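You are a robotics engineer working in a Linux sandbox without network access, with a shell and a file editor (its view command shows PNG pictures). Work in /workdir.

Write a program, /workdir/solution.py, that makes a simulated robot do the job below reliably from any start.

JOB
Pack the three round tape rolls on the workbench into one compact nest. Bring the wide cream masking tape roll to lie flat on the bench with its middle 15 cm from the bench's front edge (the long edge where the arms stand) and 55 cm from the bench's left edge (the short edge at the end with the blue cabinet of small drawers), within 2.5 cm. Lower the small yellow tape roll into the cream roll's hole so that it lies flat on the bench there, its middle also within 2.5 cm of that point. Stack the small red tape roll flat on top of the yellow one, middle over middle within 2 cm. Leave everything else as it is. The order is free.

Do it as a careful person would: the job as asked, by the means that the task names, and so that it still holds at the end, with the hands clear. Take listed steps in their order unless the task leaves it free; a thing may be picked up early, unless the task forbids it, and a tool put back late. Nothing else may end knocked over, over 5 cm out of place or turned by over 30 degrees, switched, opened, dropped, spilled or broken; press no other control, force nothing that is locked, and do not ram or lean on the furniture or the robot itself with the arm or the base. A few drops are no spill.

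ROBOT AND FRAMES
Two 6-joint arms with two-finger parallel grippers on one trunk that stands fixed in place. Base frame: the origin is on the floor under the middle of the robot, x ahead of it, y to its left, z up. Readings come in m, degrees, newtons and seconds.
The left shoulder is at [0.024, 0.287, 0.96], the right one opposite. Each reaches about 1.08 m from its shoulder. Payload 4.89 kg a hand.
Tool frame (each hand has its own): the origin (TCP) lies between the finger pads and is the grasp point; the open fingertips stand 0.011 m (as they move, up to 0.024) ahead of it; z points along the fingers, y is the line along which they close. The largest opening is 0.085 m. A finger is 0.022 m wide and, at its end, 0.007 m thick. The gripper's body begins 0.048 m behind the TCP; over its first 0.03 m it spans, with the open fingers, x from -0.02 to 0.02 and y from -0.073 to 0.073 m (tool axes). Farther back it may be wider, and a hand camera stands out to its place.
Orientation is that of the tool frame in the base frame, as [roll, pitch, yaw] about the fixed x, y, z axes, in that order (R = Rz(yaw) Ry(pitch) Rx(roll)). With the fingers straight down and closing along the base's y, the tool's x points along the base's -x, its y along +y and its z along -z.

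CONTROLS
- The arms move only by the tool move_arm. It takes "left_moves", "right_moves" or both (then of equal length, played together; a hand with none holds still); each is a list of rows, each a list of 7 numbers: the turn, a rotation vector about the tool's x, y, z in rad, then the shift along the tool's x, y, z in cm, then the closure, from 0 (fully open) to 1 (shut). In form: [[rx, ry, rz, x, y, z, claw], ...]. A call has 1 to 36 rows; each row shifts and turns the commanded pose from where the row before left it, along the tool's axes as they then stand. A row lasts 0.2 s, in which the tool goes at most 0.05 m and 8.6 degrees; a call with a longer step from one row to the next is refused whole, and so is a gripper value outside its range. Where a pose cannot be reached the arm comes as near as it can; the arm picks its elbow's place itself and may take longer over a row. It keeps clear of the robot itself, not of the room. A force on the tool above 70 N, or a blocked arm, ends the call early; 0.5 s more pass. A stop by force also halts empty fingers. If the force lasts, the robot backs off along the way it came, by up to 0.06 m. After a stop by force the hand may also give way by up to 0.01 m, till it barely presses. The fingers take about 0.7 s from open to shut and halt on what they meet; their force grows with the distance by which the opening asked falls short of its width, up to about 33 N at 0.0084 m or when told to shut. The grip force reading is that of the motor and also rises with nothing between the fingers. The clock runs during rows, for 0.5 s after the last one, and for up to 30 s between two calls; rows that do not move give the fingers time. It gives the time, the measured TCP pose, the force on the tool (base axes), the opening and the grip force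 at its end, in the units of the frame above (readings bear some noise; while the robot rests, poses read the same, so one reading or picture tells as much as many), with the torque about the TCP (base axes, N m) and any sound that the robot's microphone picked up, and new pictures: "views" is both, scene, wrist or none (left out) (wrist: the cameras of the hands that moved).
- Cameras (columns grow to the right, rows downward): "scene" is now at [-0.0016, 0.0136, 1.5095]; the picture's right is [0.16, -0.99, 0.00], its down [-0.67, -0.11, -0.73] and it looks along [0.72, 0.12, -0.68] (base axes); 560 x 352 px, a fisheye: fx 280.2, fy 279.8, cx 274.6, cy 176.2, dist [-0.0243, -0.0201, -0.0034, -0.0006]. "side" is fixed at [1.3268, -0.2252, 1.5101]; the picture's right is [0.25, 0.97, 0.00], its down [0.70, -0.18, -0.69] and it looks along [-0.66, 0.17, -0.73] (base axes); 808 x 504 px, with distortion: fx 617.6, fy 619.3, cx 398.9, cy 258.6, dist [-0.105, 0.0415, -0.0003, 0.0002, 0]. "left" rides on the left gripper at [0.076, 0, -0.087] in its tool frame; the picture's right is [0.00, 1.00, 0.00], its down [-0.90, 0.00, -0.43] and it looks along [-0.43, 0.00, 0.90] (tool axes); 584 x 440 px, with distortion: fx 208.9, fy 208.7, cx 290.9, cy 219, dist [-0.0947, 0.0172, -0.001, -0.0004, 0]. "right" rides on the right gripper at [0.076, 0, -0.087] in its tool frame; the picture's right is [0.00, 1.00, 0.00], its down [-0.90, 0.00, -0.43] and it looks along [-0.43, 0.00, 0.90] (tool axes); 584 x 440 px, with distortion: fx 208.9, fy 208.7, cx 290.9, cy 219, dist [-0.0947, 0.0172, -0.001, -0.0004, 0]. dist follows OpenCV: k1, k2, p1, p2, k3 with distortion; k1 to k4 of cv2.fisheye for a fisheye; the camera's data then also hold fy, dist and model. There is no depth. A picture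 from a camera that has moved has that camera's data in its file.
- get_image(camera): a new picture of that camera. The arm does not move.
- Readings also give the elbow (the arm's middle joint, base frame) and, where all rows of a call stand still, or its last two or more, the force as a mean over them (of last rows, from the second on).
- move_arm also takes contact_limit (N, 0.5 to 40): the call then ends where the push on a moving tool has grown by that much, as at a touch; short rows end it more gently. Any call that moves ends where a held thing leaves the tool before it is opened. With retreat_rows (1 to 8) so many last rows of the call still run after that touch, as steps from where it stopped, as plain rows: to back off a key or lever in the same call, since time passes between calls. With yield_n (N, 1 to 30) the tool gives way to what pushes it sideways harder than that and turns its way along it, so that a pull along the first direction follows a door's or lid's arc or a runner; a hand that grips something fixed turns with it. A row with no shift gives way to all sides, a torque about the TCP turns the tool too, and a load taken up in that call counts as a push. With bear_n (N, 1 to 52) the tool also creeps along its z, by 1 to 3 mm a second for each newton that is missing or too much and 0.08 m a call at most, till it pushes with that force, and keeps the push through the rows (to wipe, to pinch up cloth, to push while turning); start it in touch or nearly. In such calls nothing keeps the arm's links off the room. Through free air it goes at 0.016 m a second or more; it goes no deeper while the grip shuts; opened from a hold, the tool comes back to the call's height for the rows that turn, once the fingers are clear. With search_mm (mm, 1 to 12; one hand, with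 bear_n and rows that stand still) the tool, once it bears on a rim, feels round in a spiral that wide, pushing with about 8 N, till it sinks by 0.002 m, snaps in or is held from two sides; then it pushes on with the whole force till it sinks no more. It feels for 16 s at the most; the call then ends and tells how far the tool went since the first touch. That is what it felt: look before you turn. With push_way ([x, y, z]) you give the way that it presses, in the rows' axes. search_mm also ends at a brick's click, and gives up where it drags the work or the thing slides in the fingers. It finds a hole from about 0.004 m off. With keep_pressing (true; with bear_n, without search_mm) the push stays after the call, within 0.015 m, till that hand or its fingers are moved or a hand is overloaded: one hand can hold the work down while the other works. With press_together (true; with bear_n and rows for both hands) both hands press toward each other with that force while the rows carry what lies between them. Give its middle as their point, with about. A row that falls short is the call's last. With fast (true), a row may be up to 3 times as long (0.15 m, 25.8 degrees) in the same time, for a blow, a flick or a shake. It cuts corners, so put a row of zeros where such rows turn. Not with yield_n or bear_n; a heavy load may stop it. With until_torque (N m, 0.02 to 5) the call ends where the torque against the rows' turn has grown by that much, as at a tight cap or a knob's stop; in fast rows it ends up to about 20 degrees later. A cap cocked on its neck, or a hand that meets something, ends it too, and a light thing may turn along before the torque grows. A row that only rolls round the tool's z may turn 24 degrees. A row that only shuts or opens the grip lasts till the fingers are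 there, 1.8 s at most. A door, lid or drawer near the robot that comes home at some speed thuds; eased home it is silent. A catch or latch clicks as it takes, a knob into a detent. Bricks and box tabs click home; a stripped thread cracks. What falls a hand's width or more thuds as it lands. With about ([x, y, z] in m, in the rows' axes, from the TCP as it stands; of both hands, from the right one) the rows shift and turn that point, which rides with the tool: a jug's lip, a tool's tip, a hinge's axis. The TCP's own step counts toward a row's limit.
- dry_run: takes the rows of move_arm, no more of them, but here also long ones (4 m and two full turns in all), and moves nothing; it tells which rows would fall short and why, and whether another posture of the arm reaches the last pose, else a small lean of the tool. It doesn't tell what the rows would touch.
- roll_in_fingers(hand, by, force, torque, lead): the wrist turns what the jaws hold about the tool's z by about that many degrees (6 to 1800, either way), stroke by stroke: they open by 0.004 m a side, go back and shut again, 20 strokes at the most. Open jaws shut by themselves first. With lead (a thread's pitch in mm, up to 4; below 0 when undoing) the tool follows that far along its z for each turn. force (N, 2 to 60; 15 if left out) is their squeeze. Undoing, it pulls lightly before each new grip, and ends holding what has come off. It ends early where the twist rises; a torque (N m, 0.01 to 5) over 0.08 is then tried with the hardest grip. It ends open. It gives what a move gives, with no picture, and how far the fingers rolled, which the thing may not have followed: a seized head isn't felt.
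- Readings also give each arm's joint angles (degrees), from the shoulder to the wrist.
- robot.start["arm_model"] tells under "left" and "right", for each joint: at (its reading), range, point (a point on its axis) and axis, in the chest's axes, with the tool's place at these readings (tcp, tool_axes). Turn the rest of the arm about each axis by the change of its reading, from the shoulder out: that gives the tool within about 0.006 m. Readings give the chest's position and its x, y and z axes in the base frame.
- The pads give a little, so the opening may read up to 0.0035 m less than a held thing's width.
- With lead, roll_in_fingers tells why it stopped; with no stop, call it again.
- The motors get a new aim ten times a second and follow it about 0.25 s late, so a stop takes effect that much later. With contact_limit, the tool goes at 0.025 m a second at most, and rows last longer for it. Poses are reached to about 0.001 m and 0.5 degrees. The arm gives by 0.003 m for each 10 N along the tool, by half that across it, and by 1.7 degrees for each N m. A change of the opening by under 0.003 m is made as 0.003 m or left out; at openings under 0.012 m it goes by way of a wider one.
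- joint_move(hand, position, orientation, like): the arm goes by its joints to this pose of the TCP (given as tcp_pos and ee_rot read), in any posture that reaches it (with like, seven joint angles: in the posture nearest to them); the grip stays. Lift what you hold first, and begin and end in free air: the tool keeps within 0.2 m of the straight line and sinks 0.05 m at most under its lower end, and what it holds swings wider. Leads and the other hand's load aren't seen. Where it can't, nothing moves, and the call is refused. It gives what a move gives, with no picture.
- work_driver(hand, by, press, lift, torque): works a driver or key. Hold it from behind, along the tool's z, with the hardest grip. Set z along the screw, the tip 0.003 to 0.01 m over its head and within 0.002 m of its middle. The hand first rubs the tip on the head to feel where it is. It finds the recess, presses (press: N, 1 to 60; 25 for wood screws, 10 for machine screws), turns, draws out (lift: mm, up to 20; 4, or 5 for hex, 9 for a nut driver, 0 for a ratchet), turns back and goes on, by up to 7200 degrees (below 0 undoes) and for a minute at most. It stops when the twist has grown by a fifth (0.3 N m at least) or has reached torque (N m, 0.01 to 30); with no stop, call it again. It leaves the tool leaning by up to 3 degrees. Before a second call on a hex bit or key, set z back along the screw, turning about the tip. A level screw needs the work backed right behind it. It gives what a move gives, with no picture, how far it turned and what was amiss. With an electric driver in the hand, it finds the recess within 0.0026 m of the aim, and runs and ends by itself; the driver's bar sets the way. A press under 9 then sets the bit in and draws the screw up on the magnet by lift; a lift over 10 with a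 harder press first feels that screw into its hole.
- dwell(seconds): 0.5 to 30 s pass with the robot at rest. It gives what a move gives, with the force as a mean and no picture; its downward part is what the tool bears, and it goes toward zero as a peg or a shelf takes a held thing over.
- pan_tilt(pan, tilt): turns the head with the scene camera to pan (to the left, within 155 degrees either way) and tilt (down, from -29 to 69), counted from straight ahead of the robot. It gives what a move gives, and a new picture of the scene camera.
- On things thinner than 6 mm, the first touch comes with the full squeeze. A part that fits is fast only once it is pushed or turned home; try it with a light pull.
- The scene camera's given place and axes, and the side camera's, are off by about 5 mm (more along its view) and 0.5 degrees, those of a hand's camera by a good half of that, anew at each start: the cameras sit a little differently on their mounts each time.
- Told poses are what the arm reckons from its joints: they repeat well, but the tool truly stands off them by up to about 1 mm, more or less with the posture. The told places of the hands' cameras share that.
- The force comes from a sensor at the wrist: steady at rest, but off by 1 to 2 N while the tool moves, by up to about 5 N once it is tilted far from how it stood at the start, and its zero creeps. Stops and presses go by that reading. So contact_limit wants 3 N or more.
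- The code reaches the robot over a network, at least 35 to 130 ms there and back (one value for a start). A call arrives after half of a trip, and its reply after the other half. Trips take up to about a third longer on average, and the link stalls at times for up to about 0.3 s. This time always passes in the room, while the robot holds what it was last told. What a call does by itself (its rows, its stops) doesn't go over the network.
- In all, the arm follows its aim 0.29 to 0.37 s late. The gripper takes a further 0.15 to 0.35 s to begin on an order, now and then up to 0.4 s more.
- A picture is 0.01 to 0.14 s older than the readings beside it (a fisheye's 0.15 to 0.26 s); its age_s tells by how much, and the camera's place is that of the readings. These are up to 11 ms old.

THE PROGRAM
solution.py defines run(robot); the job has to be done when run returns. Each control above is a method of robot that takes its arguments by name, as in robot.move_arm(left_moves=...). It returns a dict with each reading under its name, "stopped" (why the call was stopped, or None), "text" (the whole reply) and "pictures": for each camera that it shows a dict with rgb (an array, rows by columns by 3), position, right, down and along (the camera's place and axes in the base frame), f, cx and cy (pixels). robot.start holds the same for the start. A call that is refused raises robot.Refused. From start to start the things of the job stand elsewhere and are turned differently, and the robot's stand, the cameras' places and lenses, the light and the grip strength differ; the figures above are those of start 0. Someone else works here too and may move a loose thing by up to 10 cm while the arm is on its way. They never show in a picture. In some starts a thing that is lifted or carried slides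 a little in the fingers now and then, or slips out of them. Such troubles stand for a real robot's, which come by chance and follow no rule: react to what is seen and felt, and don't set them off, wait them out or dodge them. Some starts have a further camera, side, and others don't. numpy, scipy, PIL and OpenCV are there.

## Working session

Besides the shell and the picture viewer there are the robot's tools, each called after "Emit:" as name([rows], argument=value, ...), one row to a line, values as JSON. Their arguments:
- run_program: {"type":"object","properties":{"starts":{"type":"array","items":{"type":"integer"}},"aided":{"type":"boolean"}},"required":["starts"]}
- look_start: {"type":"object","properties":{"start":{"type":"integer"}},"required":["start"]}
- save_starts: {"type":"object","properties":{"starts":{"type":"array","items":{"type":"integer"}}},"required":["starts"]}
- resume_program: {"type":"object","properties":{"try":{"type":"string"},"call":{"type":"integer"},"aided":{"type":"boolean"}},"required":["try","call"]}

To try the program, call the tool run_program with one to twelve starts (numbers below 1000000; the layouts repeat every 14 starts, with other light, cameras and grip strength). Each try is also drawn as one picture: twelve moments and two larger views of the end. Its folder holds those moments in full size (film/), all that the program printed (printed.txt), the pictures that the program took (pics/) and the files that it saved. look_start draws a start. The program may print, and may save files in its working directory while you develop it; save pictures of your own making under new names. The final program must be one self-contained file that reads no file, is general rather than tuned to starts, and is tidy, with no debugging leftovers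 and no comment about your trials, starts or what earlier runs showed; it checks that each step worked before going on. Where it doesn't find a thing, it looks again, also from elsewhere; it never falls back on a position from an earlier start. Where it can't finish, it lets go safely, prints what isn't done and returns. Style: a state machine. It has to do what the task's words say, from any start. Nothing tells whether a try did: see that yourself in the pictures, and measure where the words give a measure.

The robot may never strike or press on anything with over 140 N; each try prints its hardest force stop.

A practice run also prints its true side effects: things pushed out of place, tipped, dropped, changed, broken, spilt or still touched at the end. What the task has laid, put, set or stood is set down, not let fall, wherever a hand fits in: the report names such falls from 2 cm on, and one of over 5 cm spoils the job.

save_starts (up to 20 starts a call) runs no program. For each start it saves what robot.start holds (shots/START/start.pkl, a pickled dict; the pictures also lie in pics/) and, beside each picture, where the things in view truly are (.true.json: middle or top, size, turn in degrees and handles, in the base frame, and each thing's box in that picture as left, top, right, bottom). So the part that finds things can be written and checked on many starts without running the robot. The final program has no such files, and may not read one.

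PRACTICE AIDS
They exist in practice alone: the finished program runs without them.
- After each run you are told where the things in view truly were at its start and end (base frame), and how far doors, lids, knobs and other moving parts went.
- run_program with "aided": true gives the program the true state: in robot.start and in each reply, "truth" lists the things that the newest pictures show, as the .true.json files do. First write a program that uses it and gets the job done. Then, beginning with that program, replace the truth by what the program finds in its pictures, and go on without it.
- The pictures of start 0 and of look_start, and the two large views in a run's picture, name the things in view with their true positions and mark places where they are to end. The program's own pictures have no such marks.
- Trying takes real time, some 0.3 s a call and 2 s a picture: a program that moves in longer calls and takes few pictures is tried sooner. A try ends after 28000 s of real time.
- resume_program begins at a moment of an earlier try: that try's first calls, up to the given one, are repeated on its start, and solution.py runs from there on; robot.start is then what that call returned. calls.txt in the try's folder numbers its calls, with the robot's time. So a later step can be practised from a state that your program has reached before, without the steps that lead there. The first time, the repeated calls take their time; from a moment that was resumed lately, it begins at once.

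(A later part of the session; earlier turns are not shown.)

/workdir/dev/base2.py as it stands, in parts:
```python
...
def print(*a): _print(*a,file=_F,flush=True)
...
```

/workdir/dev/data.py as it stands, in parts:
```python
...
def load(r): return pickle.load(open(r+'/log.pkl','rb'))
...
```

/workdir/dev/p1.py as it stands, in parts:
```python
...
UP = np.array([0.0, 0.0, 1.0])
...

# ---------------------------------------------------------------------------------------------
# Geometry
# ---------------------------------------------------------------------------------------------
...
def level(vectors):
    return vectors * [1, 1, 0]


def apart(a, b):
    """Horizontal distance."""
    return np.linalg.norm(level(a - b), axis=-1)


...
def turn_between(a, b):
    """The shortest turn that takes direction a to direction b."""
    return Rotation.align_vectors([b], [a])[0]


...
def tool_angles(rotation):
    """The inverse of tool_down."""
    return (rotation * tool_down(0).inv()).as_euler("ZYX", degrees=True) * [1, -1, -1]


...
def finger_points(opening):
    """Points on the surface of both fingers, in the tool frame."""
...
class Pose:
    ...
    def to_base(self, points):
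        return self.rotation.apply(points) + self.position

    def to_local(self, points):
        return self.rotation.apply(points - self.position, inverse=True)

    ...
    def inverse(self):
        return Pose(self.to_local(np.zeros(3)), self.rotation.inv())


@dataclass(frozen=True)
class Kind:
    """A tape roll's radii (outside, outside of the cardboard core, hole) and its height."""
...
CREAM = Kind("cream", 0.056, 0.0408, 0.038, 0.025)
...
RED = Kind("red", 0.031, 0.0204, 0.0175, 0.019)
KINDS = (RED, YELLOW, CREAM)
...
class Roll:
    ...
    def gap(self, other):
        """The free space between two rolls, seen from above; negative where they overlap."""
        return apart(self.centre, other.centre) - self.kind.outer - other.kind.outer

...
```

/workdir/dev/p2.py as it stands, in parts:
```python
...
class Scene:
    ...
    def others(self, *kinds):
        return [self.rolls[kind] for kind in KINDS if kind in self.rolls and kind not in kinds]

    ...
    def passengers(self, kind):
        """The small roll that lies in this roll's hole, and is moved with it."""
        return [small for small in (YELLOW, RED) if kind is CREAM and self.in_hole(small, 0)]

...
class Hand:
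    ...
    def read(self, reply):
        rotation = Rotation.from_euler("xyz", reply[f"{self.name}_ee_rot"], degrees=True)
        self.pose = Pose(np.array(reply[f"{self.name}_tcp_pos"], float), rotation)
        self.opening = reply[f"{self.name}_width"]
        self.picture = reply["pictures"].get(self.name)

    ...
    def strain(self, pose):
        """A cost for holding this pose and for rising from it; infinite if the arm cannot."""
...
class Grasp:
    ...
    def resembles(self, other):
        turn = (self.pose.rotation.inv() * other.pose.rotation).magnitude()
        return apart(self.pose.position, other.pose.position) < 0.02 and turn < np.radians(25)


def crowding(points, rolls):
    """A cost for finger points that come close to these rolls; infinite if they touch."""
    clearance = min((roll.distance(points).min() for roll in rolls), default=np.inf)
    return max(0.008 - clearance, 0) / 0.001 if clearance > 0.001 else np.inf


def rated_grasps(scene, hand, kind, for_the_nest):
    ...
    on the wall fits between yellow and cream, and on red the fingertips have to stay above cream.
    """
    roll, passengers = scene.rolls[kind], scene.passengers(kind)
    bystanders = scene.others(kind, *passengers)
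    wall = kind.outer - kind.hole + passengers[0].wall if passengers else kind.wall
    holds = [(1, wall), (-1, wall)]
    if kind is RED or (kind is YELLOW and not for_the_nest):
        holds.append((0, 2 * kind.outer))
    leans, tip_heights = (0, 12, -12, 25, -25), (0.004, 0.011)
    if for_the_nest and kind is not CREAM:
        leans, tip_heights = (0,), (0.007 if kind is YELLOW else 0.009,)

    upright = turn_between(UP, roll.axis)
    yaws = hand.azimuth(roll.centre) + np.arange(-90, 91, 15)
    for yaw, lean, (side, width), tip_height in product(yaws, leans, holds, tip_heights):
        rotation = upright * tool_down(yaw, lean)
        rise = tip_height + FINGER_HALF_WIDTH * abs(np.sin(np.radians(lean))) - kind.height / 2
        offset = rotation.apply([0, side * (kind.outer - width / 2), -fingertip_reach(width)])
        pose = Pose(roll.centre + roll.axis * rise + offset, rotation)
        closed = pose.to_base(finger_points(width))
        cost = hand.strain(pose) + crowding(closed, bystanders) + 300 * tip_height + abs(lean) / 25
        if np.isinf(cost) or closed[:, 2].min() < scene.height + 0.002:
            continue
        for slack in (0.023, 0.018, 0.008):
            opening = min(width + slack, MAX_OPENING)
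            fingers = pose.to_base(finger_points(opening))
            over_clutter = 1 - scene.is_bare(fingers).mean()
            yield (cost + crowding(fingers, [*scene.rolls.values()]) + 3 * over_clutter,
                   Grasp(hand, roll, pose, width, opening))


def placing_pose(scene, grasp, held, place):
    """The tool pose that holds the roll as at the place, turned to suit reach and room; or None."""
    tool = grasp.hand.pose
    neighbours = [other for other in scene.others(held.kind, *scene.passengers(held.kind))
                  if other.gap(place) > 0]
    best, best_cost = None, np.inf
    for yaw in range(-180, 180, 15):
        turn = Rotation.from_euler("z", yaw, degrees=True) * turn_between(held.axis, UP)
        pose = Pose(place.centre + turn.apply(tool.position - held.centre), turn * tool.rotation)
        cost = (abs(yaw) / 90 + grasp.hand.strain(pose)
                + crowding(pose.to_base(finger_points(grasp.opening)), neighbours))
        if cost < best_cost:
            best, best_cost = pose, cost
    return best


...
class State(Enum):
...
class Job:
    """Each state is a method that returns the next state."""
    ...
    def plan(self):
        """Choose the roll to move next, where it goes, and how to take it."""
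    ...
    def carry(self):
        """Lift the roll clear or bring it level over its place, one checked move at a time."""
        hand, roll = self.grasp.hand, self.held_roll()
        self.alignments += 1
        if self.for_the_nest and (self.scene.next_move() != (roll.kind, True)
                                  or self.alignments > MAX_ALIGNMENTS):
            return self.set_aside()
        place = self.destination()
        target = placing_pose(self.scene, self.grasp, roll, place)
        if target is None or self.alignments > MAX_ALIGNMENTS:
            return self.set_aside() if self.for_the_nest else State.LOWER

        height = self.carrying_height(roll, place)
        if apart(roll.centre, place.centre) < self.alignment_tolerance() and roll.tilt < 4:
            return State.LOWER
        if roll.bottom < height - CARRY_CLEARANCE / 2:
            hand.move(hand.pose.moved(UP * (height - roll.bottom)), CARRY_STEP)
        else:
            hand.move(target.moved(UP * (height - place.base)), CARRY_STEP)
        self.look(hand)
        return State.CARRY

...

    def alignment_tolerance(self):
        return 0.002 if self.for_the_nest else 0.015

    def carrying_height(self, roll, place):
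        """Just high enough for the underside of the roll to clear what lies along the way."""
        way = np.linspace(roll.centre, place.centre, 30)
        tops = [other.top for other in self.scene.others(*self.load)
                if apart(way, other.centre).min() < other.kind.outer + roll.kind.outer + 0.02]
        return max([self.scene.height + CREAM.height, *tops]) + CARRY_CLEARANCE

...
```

```bash
cd /workdir; python3 - <<'E'
s=open('dev/p2.py').read()
s=s.replace("leans, tip_heights = (0, 12, -12, 25, -25), (0.004, 0.011)","leans, tip_heights = (0, 12, -12, 25, -25, 38, -38, 50, -50), (0.004, 0.011)")
a=s.index("def placing_pose("); b=s.index("# ---------------------------------------------------------------------------------------------\n# The state machine")
s=s[:a]+'''def placing_pose(scene, grasp, held, place, for_the_nest):
    """The tool pose that sets the roll on the place, turned to suit reach and room; or None.

    A roll that was taken while tipped may be set on a free spot still partly tipped.
    """
    tool = grasp.hand.pose
    neighbours = [other for other in scene.others(held.kind, *scene.passengers(held.kind))
                  if other.gap(place) > 0]
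    levelling = turn_between(held.axis, UP).as_rotvec()
    best, best_cost = None, np.inf
    for yaw, share in product(range(-180, 180, 15), (1,) if for_the_nest else (1, 0.6, 0.2)):
        turn = Rotation.from_euler("z", yaw, degrees=True) * Rotation.from_rotvec(share * levelling)
        turned = replace(held, axis=turn.apply(held.axis))
        centre = level(place.centre) + UP * (place.base + turned.half_span)
        pose = Pose(centre + turn.apply(tool.position - held.centre), turn * tool.rotation)
        cost = (abs(yaw) / 90 + turned.tilt / 8 + grasp.hand.strain(pose)
                + crowding(pose.to_base(finger_points(grasp.opening)), neighbours))
        if cost < best_cost:
            best, best_cost = pose, cost
    return best


'''+s[b:]
s=s.replace("target = placing_pose(self.scene, self.grasp, roll, place)","target = placing_pose(self.scene, self.grasp, roll, place, self.for_the_nest)")
s=s.replace('''        height = self.carrying_height(roll, place)
        if apart(roll.centre, place.centre) < self.alignment_tolerance() and roll.tilt < 4:
            return State.LOWER
''','''        near_enough = apart(roll.centre, place.centre) < (0.002 if self.for_the_nest else 0.015)
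        if near_enough and hand.pose.turn_to(target) < 4:
            return State.LOWER
        height = self.carrying_height(roll, place)
''')
s=s.replace('''    def alignment_tolerance(self):
        return 0.002 if self.for_the_nest else 0.015

''','')
s=s.replace('''        turn = (self.pose.rotation.inv() * other.pose.rotation).magnitude()
        return apart(self.pose.position, other.pose.position) < 0.02 and turn < np.radians(25)
''','''        return (apart(self.pose.position, other.pose.position) < 0.02
                and self.pose.turn_to(other.pose) < 25)
''')
s=s.replace('''        closed = pose.to_base(finger_points(width))
        cost = hand.strain(pose) + crowding(closed, bystanders) + 300 * tip_height + abs(lean) / 25
        if np.isinf(cost) or closed[:, 2].min() < scene.height + 0.002:
            continue
''','''        cost = hand.strain(pose) + 300 * tip_height + abs(lean) / 25
        if np.isinf(cost):
            continue
        closed = pose.to_base(finger_points(width))
        if closed[:, 2].min() < scene.height + 0.002:
            continue
        cost += crowding(closed, bystanders)
''')
open('dev/p2.py','w').write(s)
s=open('dev/p1.py').read()
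s=s.replace('''        return Pose(self.to_local(np.zeros(3)), self.rotation.inv())
''','''        return Pose(self.to_local(np.zeros(3)), self.rotation.inv())

    def turn_to(self, other):
        return np.degrees((self.rotation.inv() * other.rotation).magnitude())
''')
open('dev/p1.py','w').write(s)
E
cd dev; cat > sim_plan.py <<'E'
import sys,pickle,types,time,numpy as np
S=types.ModuleType('S'); sys.modules['S']=S
exec(open('/workdir/dev/p1.py').read()+open('/workdir/dev/p2.py').read(),S.__dict__)
globals().update({k:v for k,v in S.__dict__.items() if not k.startswith('__')})
KN={k.name:k for k in KINDS}
def mkjob(run,i):
    D=pickle.load(open('/workdir/runs/%s/log.pkl'%run,'rb')); e=D['looks'][i]
    job=Job(types.SimpleNamespace(start=e['r'],Refused=RuntimeError)); sc=job.scene
    sc.bare=D['bare']; sc.height=0.78; sc.rolls={KN[k]:Roll(KN[k],*v) for k,v in e['rolls'].items()}; sc.goal=level(sc.rolls[CREAM].centre)
    return job
if __name__=='__main__':
    job=mkjob(sys.argv[1],int(sys.argv[2])); print(job.scene.rolls[RED]); t=time.time()
    print(job.plan(),time.time()-t); g=job.grasp
    if g: print(g.hand.name,job.for_the_nest,tool_angles(g.pose.rotation).round(),g.width,g.opening,g.pose.position)
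    from PIL import Image
    Image.fromarray((job.scene.bare[::-1,::-1]*255).astype(np.uint8)).resize((900,900),0).crop((0,200,900,600)).save('/workdir/pics/m.png')
E
python3 sim_plan.py 008_start4 78
```

```text
Roll(kind=Kind(name='red', outer=0.031, core=0.0204, hole=0.0175, height=0.019), centre=array([0.90717608, 0.23620145, 0.80218632]), axis=array([ 0.50731222, -0.1564029 ,  0.84745056]))
State.APPROACH 0.1582481861114502
left False [-13.   6.  -3.] 0.062 0.08499999999999999 [0.90573542 0.23562628 0.82169043]
```

View /workdir/pics/m.png

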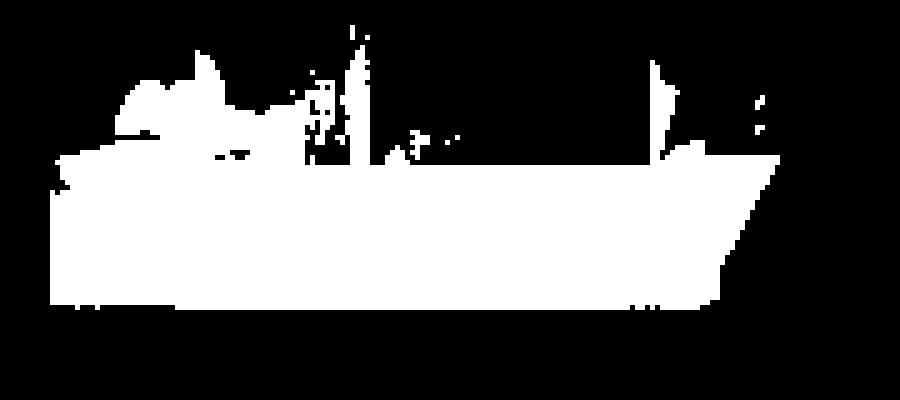

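```bash
cd /workdir && ls dev runs && wc -l dev/p1.py dev/p2.py && cat dev/p1.py
```

```text
dev:
base.py
base2.py
brief.py
bundle.pkl
bundle.py
cal.py
col.py
data.py
e1.py
e2.py
e3.py
ev.py
ev_cream.py
ev_find.py
ev_nest.py
ev_small.py
full.py
lk.py
log_wrap.py
mont.py
o.txt
p1.py
p1_vision.py
p2.py
show.py
sim_plan.py
stress_drop.py
vis0.py
vis1.py
vis2.py

runs:
002_start0
003_start0
003_start1
003_start2
004_start10
004_start12
004_start13
004_start3
004_start4
004_start5
004_start6
004_start9
005_start0
006_start0
007_start0
007_start10
007_start2
007_start5
008_start1
008_start4
  546 dev/p1.py
  654 dev/p2.py
 1200 total
"""Nest three tape rolls on the workbench: cream at the goal, yellow in its hole, red on yellow.

The hand cameras find the bench's corner and the rolls. One roll is moved at a time, and what to
do next is always decided from new pictures. A roll that the hand at the goal cannot take is first
set down on a free spot that both hands reach. Units are metres and degrees, in the base frame.
"""
from contextlib import suppress
from dataclasses import dataclass, replace
from enum import Enum, auto
from itertools import product

import cv2
import numpy as np
from scipy.ndimage import distance_transform_edt, map_coordinates
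from scipy.spatial.transform import Rotation

UP = np.array([0.0, 0.0, 1.0])

# The job.
FROM_FRONT_EDGE = 0.15
FROM_LEFT_EDGE = 0.55
GOAL_TOLERANCE = 0.010          # for the cream roll; the yellow one has some play in its hole
USUAL_BENCH_HEIGHT = 0.78       # a first guess, until the rolls have shown the height

# The arm: the foot of its first axis (left arm), its links, and how far it reaches pointing down.
ARM_BASE = np.array([0.06, 0.42, 0.96])
ARM_LENGTH = 0.817
WRIST_SIDE_OFFSET = 0.134
WRIST_LINK = 0.1
TOOL_LENGTH = 0.242
EASY_REACH = 0.86
MAX_TWIST = 110                 # of the tool against the direction in which the arm points
MAX_SLANT = 36                  # of the fingers against the vertical; the camera stays off the bench

# The gripper. The edges of a finger are given from the middle of its pad's end, in tool axes.
MAX_OPENING = 0.085
FINGER_HALF_WIDTH = 0.011
FINGER_END_THICKNESS = 0.007
FINGER_THICKNESS = 0.011
FINGER_LENGTH = 0.035
FINGER_EDGES = np.array([[[0.0085, 0.0055, 0], [0.0085, 0.002, 0]],
                         [[0.006, 0.0002, 0], [-0.006, 0.0002, 0]],
                         [[-0.011, 0.0002, -0.004], [-0.011, 0.0002, -0.022]]])

# Vision: up to these distances a camera measures a roll finely, or finds it at all.
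NEAR = 0.24
FAR = 0.48
MAP_CELL = 0.01

# Where the hands go to look for the bench's corner and for the rolls, and where they wait.
CORNER_OUTLOOKS = np.array([[0.76, 0.52, 0], [0.68, 0.6, 0], [0.8, 0.6, 0], [0.6, 0.48, 0]])
ROLL_OUTLOOKS = np.array([[0.78, y, 0] for y in (-0.15, 0.15, -0.4, 0.4, -0.6, 0.6)])
WAITING_PLACE = np.array([0.6, 0.45, 0])

# Motion: the length of a row, and heights over the bench.
TRAVEL_STEP = 0.04
CARRY_STEP = 0.02
FEELING_STEP = 0.004
TURN_STEP = 7
MAX_ROWS = 36
TOUCH_FORCE = 4.5
TRAVEL_HEIGHT = 0.10
INSPECTION_HEIGHT = 0.12
OVERVIEW_HEIGHT = 0.22
CARRY_CLEARANCE = 0.013

# Choosing a grasp: what it costs to go by way of a free spot, and to repeat one that has failed.
DETOUR_COST = 8
FAILURE_COST = 4

# Patience.
MAX_PLANS = 50
MAX_SEARCHES = 6
MAX_ALIGNMENTS = 8
MAX_OBSTRUCTIONS = 8


# ---------------------------------------------------------------------------------------------
# Geometry
# ---------------------------------------------------------------------------------------------

def unit(vectors):
    return vectors / np.linalg.norm(vectors, axis=-1, keepdims=True)


def level(vectors):
    return vectors * [1, 1, 0]


def apart(a, b):
    """Horizontal distance."""
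    return np.linalg.norm(level(a - b), axis=-1)


def heading(degrees):
    angle = np.radians(degrees)
    return np.stack([np.cos(angle), np.sin(angle), np.zeros_like(angle)], axis=-1)


def angle_between(a, b):
    return np.degrees(np.arctan2(np.linalg.norm(np.cross(a, b)), a @ b))


def turn_between(a, b):
    """The shortest turn that takes direction a to direction b."""
    return Rotation.align_vectors([b], [a])[0]


def top_view_grid(middle, half_size, cell):
    steps = np.arange(-half_size, half_size, cell)
    return np.stack(np.meshgrid(steps, steps, [0.0], indexing="ij"), axis=-1)[:, :, 0] + middle


def tool_down(yaw, lean=0.0, roll=0.0):
    """Fingers down, leaning toward the heading yaw; the camera is then on the opposite side."""
    return Rotation.from_euler("ZYX", [yaw, 180 - lean, roll], degrees=True)


def tool_angles(rotation):
    """The inverse of tool_down."""
    return (rotation * tool_down(0).inv()).as_euler("ZYX", degrees=True) * [1, -1, -1]


def fingertip_reach(opening):
    """How far the fingertips stand ahead of the TCP: they swing on an arc as they close."""
    return np.sqrt(0.0572 ** 2 - (opening / 2 - 0.006) ** 2) - 0.0329


def finger_points(opening):
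    """Points on the surface of both fingers, in the tool frame."""
    sections = ((0, FINGER_END_THICKNESS), (0.008, FINGER_THICKNESS), (0.016, FINGER_THICKNESS),
                (0.025, FINGER_THICKNESS), (FINGER_LENGTH, 2 * FINGER_THICKNESS))
    tip = fingertip_reach(opening)
    return np.array([[x, side * (opening / 2 + y), tip - back]
                     for back, thickness in sections for side in (1, -1) for y in (0, thickness)
                     for x in (-FINGER_HALF_WIDTH, 0, FINGER_HALF_WIDTH)])


@dataclass(frozen=True)
class Pose:
    position: np.ndarray
    rotation: Rotation

    def to_base(self, points):
        return self.rotation.apply(points) + self.position

    def to_local(self, points):
        return self.rotation.apply(points - self.position, inverse=True)

    def moved(self, shift):
        return Pose(self.position + shift, self.rotation)

    def then(self, local):
        return Pose(self.to_base(local.position), self.rotation * local.rotation)

    def inverse(self):
        return Pose(self.to_local(np.zeros(3)), self.rotation.inv())

    def turn_to(self, other):
        return np.degrees((self.rotation.inv() * other.rotation).magnitude())


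@dataclass(frozen=True)
class Kind:
    """A tape roll's radii (outside, outside of the cardboard core, hole) and its height."""
    name: str
    outer: float
    core: float
    hole: float
    height: float

    @property
    def wall(self):
        """The opening of flat fingers that pinch the curved wall."""
        return self.outer - np.sqrt(self.hole ** 2 - FINGER_HALF_WIDTH ** 2)


CREAM = Kind("cream", 0.056, 0.0408, 0.038, 0.025)
YELLOW = Kind("yellow", 0.031, 0.0204, 0.0175, 0.019)
RED = Kind("red", 0.031, 0.0204, 0.0175, 0.019)
KINDS = (RED, YELLOW, CREAM)
PLAY = CREAM.hole - YELLOW.outer


@dataclass(frozen=True)
class Roll:
    kind: Kind
    centre: np.ndarray
    axis: np.ndarray

    @classmethod
    def lying(cls, kind, place, support):
        return cls(kind, level(place) + UP * (support + kind.height / 2), UP)

    @property
    def tilt(self):
        return angle_between(self.axis * np.copysign(1, self.axis[2]), UP)

    @property
    def half_span(self):
        tilt = np.radians(self.tilt)
        return self.kind.height / 2 * np.cos(tilt) + self.kind.outer * np.sin(tilt)

    @property
    def bottom(self):
        return self.centre[2] - self.half_span

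    @property
    def top(self):
        return self.centre[2] + self.half_span

    @property
    def base(self):
        """The height of its underside if it were level."""
        return self.centre[2] - self.kind.height / 2

    def lies_at(self, height):
        return self.tilt < 4 and abs(self.base - height) < 0.005

    def carried(self, motion):
        return Roll(self.kind, motion.to_base(self.centre), motion.rotation.apply(self.axis))

    def gap(self, other):
        """The free space between two rolls, seen from above; negative where they overlap."""
        return apart(self.centre, other.centre) - self.kind.outer - other.kind.outer

    def distance(self, points):
        """From each point to the roll's material; negative inside it."""
        offsets = points - self.centre
        along = offsets @ self.axis
        radius = np.linalg.norm(offsets - along[..., None] * self.axis, axis=-1)
        across = np.maximum(radius - self.kind.outer, self.kind.hole - radius)
        along = np.abs(along) - self.kind.height / 2
        outside = np.hypot(np.maximum(across, 0), np.maximum(along, 0))
        return outside + np.minimum(np.maximum(across, along), 0)

    def face(self, eye):
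        """The normal of the face that is turned to the eye, and spokes in that face."""
        normal = self.axis * np.copysign(1, self.axis @ (eye - self.centre))
        return normal, turn_between(UP, normal).apply(heading(np.arange(0, 360, 5.0)))

    def ring(self, eye):
        """Points along the middle of the tape on the face that is turned to the eye."""
        normal, spokes = self.face(eye)
        kind = self.kind
        return self.centre + normal * kind.height / 2 + spokes * (kind.outer + kind.core) / 2

    def outline(self, eye, neighbours):
        """Points on the border of the tape's colour as seen from the eye, and their tangents."""
        normal, spokes = self.face(eye)
        kind, tangents = self.kind, np.cross(normal, spokes)
        lift = normal * kind.height / 2
        # The cream roll's wall looks like wood; the others' walls belong to their coloured shape,
        # except where they stand in the shadow of a neighbour.
        wall_seen = (spokes @ (eye - self.centre) > kind.outer) & (kind is not CREAM)
        rim = self.centre + spokes * kind.outer + np.where(wall_seen[:, None], -lift, lift)
        sharp = np.ones(len(rim), bool)
        for other in neighbours:
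            sharp &= ~(wall_seen & (other.distance(rim) < 0.018) & (rim[:, 2] < other.top - 0.012))
        core = self.centre + spokes * kind.core + lift
        return np.vstack([rim[sharp], core]), np.vstack([tangents[sharp], -tangents])


@dataclass(frozen=True)
class Edge:
    """A straight edge of the bench: the points p with p @ inward == offset."""
    inward: np.ndarray
    offset: float

    def inside(self, points):
        return points @ self.inward - self.offset


def measured_from(front, left, from_front, from_left):
    return front.inward * (front.offset + from_front) + left.inward * (left.offset + from_left)


# ---------------------------------------------------------------------------------------------
# Vision
# ---------------------------------------------------------------------------------------------

def against_brightest(image, size):
    """Each pixel as a share of the brightest one near it."""
    return image / cv2.dilate(image, np.ones((size, size)))


class View:
    """A hand camera's picture, with maps of how much each pixel looks like wood or like a roll."""

    def __init__(self, picture, tool, opening):
        self.picture, self.tool, self.opening = picture, tool, opening
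        axes = np.column_stack([picture["right"], picture["down"], picture["along"]])
        self.camera = Pose(np.array(picture["position"], float), Rotation.from_matrix(axes))

        rgb = cv2.GaussianBlur(picture["rgb"].astype(np.float32), (0, 0), 0.8) + 8
        red, green, blue = rgb.transpose(2, 0, 1)
        reddish, yellowish = np.log(red / green), np.log(green / blue)
        warmth = reddish + yellowish
        warm = (green > 50) & (np.abs(reddish - 0.15) < 0.2) & (np.abs(yellowish - 0.22) < 0.25)
        if not warm.any():
            warm[:] = True
        wood = warm & (np.abs(warmth - np.percentile(warmth[warm], 75, method="nearest")) < 0.1)

        # Colours are taken relative to the wood, which cancels the light's and the camera's cast.
        wood_red, wood_yellow = np.median(reddish[wood]), np.median(yellowish[wood])
        pale = (blue - red * np.exp(-wood_red - wood_yellow)) / (blue + 15) / 0.2
        self.likeness = {
            RED: np.clip((red - green * np.exp(wood_red)) / (red + 15) / 0.6, 0, 1.2),
            YELLOW: np.clip((green - blue * np.exp(wood_yellow)) / (green + 15) / 0.6, 0, 1.2),
            CREAM: np.clip(pale, 0, 1.2) * (pale < 2.2),
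        }
        # For edges, brightness counts too: colour alone bleeds into dark gaps and onto walls.
        self.contrast = {
            RED: self.likeness[RED] * against_brightest(red + 15, 5),
            YELLOW: self.likeness[YELLOW] * against_brightest(green + 15, 5),
            CREAM: self.likeness[CREAM] * against_brightest(np.minimum(red, blue), 9) ** 2,
        }
        self.darkness = -red / np.median(red[wood])
        warmer = cv2.GaussianBlur(warmth, (0, 0), 1.2) - wood_red - wood_yellow
        self.wood = ((warmer > -0.14) & (warmer < 0.3) & (np.abs(reddish - wood_red) < 0.15)
                     & (green > 0.25 * np.median(green[wood]))).astype(np.float32)

    def range_to(self, points):
        return np.linalg.norm(points - self.camera.position, axis=-1)

    def project(self, points):
        x, y, depth = self.camera.to_local(points).T
        depth = np.maximum(depth, 1e-3)
        x, y = x / depth, y / depth
        lens = self.picture
        k1, k2, p1, p2, k3 = lens["dist"]
        r2 = x * x + y * y
        scale = 1 + r2 * (k1 + r2 * (k2 + r2 * k3))
        column = lens["cx"] + lens["f"] * (x * scale + 2 * p1 * x * y + p2 * (r2 + 2 * x * x))
        row = lens["cy"] + lens["fy"] * (y * scale + 2 * p2 * x * y + p1 * (r2 + 2 * y * y))
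        return np.column_stack([column, row])

    @staticmethod
    def sample(image, pixels):
        return map_coordinates(image, [pixels[..., 1], pixels[..., 0]], order=1, mode="nearest")

    def sees(self, points, rolls=()):
        """Which points lie in the picture, hidden neither by the gripper nor by these rolls."""
        pixels = self.project(points)
        seen = np.all((pixels > 3) & (pixels < np.array(self.wood.shape[::-1]) - 4), axis=1)

        eye = self.tool.to_local(self.camera.position)
        rays = self.tool.to_local(points) - eye
        tip, pad, margin = fingertip_reach(self.opening), self.opening / 2, 0.002
        for x in (FINGER_HALF_WIDTH + margin, 0, -FINGER_HALF_WIDTH):
            share = (x - eye[0]) / np.minimum(rays[:, 0], -1e-6)
            y, z = np.abs(eye[1] + share * rays[:, 1]), eye[2] + share * rays[:, 2]
            finger = (y > pad - margin) & (y < pad + FINGER_THICKNESS + margin) & (z < tip + margin)
            links = (y < 0.085) & (z < tip - FINGER_LENGTH + margin)
            seen &= ~((share < 1) & (finger | links))

        if rolls:
            to_eye = unit(self.camera.position - points)
            ways = points[:, None] + to_eye[:, None] * np.arange(0.005, 0.09, 0.004)[:, None]
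            for roll in rolls:
                seen &= roll.distance(ways).min(axis=1) > 0.001
        return seen

    def from_above(self, image, grid):
        """The image's values on a grid of points, 0 where they are not seen; and where they are."""
        points = grid.reshape(-1, 3)
        seen = self.sees(points)
        values = self.sample(image, self.project(points)) * seen
        return values.reshape(grid.shape[:2]), seen.reshape(grid.shape[:2])

    def shows(self, roll, others):
        """The share of a roll's face that is in sight, and the share of that in the roll's colour."""
        ring = roll.ring(self.camera.position)
        seen = self.sees(ring, others)
        coloured = self.sample(self.likeness[roll.kind], self.project(ring)) > 0.35
        return seen.mean(), np.sum(seen & coloured) / max(seen.sum(), 1)

    def edges(self, image, points, tangents, span):
        """Across an outline, within span pixels: where the image falls most, and by how much."""
        pixels = self.project(points)
        along = unit(self.project(points + 1e-4 * tangents) - pixels)
        outward = np.column_stack([-along[:, 1], along[:, 0]])
        steps = np.arange(-span - 1.5, span + 1.6, 0.5)
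        profiles = self.sample(image, pixels[:, None] + outward[:, None] * steps[:, None])
        falls = profiles[:, :-6] - profiles[:, 6:]
        best = np.clip(falls.argmax(axis=1), 1, falls.shape[1] - 2)
        before, peak, after = (falls[np.arange(len(best)), best + i] for i in (-1, 0, 1))
        fraction = np.clip((before - after) / np.minimum(before - 2 * peak + after, -1e-6), -2, 2)
        return pixels, outward, steps[best + 3] + fraction / 4, peak

    def align(self, image, outline, pivot, shift_spread, turn_spread, spans):
        """The rigid motion that lays an outline on the image's edges, and the share that fits.

        outline(motion) gives the visible points and tangents of the moved model. The spreads say
        how far the model is expected to be off, in metres and in degrees about the pivot.
        """
        spreads = np.array([shift_spread] * 3 + [np.radians(turn_spread)] * 3 + [0.3])
        state = np.zeros(7)     # shift, turn, and how many pixels the blur fattens the shape

        def motion():
            turn = Rotation.from_rotvec(state[3:6])
            return Pose(pivot + state[:3] - turn.apply(pivot), turn)

        for span in spans:
            points, tangents = outline(motion())
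            if len(points) < 30:
                return motion(), 0.0
            pixels, outward, offsets, contrast = self.edges(image, points, tangents, span)
            slopes = np.column_stack([((self.project(points + step) - pixels) * outward).sum(axis=1)
                                      for step in 1e-4 * np.eye(3)]) / 1e-4
            jacobian = np.column_stack([slopes, np.cross(points - pivot - state[:3], slopes),
                                        np.ones(len(points))])
            misses = offsets - state[6]
            step = np.zeros(7)
            for _ in range(3):
                left = misses - jacobian @ step
                weights = (contrast > 0.2) / (1 + (5 * left / span) ** 2) / (0.3 * span) ** 2
                weighted = jacobian.T * weights
                step = np.linalg.solve(weighted @ jacobian + np.diag(spreads ** -2.0),
                                       weighted @ misses - state / spreads ** 2)
            state += step
        fitting = (contrast > 0.2) & (np.abs(misses - jacobian @ step) < 1.0)
        return motion(), fitting.mean()


def measure_mount_error(view):
    """How the camera sits off its told place, from where the open fingers appear; or None."""
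    points, tangents = [], []
    for side in (1, -1):
        finger_end = [0, view.opening / 2, fingertip_reach(view.opening)]
        for start, end in (FINGER_EDGES + finger_end) * [1, side, 1]:
            points.extend(view.tool.to_base(np.linspace(start, end, 10)))
            tangents.extend([view.tool.rotation.apply(unit(end - start) * side)] * 10)
    motion, share = view.align(
        view.darkness, lambda moved: (moved.to_base(points), moved.rotation.apply(tangents)),
        view.camera.position, 0.004, 0.4, (14, 9, 6, 4, 2.5, 2.5))
    if share < 0.7:
        return None
    return view.camera.inverse().then(motion.inverse()).then(view.camera)


def fit_roll(view, guess, others, least_seen):
    """The roll fitted to the picture from a guess of its pose, and a score from 0 to 1."""
    def outline(motion):
        points, tangents = guess.carried(motion).outline(view.camera.position, others)
        seen = view.sees(points, others)
        return points[seen], tangents[seen]

    scale = view.picture["f"] / view.range_to(guess.centre)
    spans = [max(2.5, round(scale * span)) for span in (0.012, 0.009, 0.006, 0.004, 0.002, 0, 0)]
    motion, on_edges = view.align(view.contrast[guess.kind], outline, guess.centre, 0.03, 20, spans)
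    roll = guess.carried(motion)
    seen, coloured = view.shows(roll, others)
    score = on_edges * coloured if seen > least_seen else 0.0
    return replace(roll, axis=roll.axis * np.copysign(1, roll.axis[2])), score


def refit_roll(view, expected, others):
    """The roll, if the picture shows it about where it is expected; else None."""
    roll, score = fit_roll(view, expected, others, least_seen=0.38)
    return roll if score > 0.75 and np.linalg.norm(roll.centre - expected.centre) < 0.015 else None


def roll_guesses(view, kind, bench_height):
    """Rolls where the picture, seen from above, shows most of a coloured ring: flat, then tipped."""
    cell = 0.004
    grid = top_view_grid([*view.tool.position[:2], bench_height + kind.height], 0.42, cell)
    colour = np.minimum(view.from_above(view.likeness[kind], grid)[0], 1).astype(np.float32)
    size = int(kind.outer / cell) + 5
    radius = np.hypot(*np.mgrid[-size:size + 1, -size:size + 1]) * cell
    ring = (radius > kind.core) & (radius < kind.outer)
    hole = radius < 0.8 * kind.core
    around = (radius > kind.outer + cell) & (radius < size * cell)
    template = ring / ring.sum() - 0.4 * hole / hole.sum() - 0.6 * around / around.sum()
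    response = cv2.filter2D(colour, -1, template.astype(np.float32))
    wood_nearby = cv2.blur(view.from_above(view.wood, grid)[0], (45, 45))
    response[(view.range_to(grid) > FAR) | (wood_nearby < 0.15)] = 0

    flat = []
    while len(flat) < 3 and response.max() > 0.15:
        place = grid[np.unravel_index(response.argmax(), response.shape)]
        response[apart(grid, place) < 1.2 * kind.outer] = 0
        flat.append(Roll.lying(kind, place, bench_height))
    yield from flat
    for tilt, guess in product((25, 50), flat[:2]):
        if view.range_to(guess.centre) < NEAR:
            centre = guess.centre + unit(view.camera.position - guess.centre) * 0.015
            for way in heading(np.arange(0, 360, 45.0)):
                yield Roll(kind, centre, Rotation.from_rotvec(way * np.radians(tilt)).apply(UP))


def find_roll(view, kind, others, bench_height):
    """The roll of this kind anywhere on the bench in the picture, or None."""
    best, best_score = None, 0.7
    for guess in roll_guesses(view, kind, bench_height):
        roll, score = fit_roll(view, guess, others, least_seen=0.4)
        if score > 0.3:
            roll, score = fit_roll(view, roll, others, least_seen=0.5)
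        if score > best_score and -0.04 < roll.bottom - bench_height < 0.06:
            best, best_score = roll, score
        if best_score > 0.85:
            break
    return best


def straight_part(border, directions, cell):
    """The most points of a border that lie on one line across one of the directions, or None."""
    best, most = None, 0.1 / cell
    for direction in directions:
        offsets = border @ direction
        counts = np.sum(np.abs(offsets[:, None] - offsets) < cell, axis=1)
        if counts.max(initial=0) > most:
            most = counts.max()
            best = border[np.abs(offsets - offsets[counts.argmax()]) < 2 * cell]
    return best


def find_bench_edges(view, bench_height):
    """The bench's front edge and left edge in the picture; None for one that is not in view."""
    cell = 0.003
    grid = top_view_grid([*view.tool.position[:2], bench_height], 0.42, cell)
    wood, seen = view.from_above(view.wood, grid)
    wood = cv2.morphologyEx((wood > 0.5).astype(np.uint8), cv2.MORPH_CLOSE, np.ones((5, 5)))
    wood = cv2.morphologyEx(wood, cv2.MORPH_OPEN, np.ones((5, 5)))
    count, labels, sizes, _ = cv2.connectedComponentsWithStats(wood)
    if count < 2:
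        return None, None
    top = labels == 1 + sizes[1:, cv2.CC_STAT_AREA].argmax()
    open_view = cv2.erode(seen.astype(np.uint8), np.ones((7, 7)), borderValue=0) > 0

    columns = np.flatnonzero(top.any(axis=0))
    nearest = top.argmax(axis=0)[columns], columns
    line = straight_part(grid[nearest][open_view[nearest]], heading(np.arange(-25, 25, 0.5)), cell)
    if line is None:
        return None, None
    inward = unit(np.array([1, -np.polyfit(line[:, 1], line[:, 0], 1)[0], 0]))
    front = Edge(inward, np.median(line @ inward) - cell / 2)

    rows = np.flatnonzero(top.any(axis=1))
    leftmost = rows, top.shape[1] - 1 - top[:, ::-1].argmax(axis=1)[rows]
    border = grid[leftmost][open_view[leftmost]]
    rightward = np.cross(inward, UP)
    line = straight_part(border[front.inside(border) < 0.25], [rightward], cell)
    if line is None:
        return front, None
    return front, Edge(rightward, np.median(line @ rightward) - cell / 2)
```

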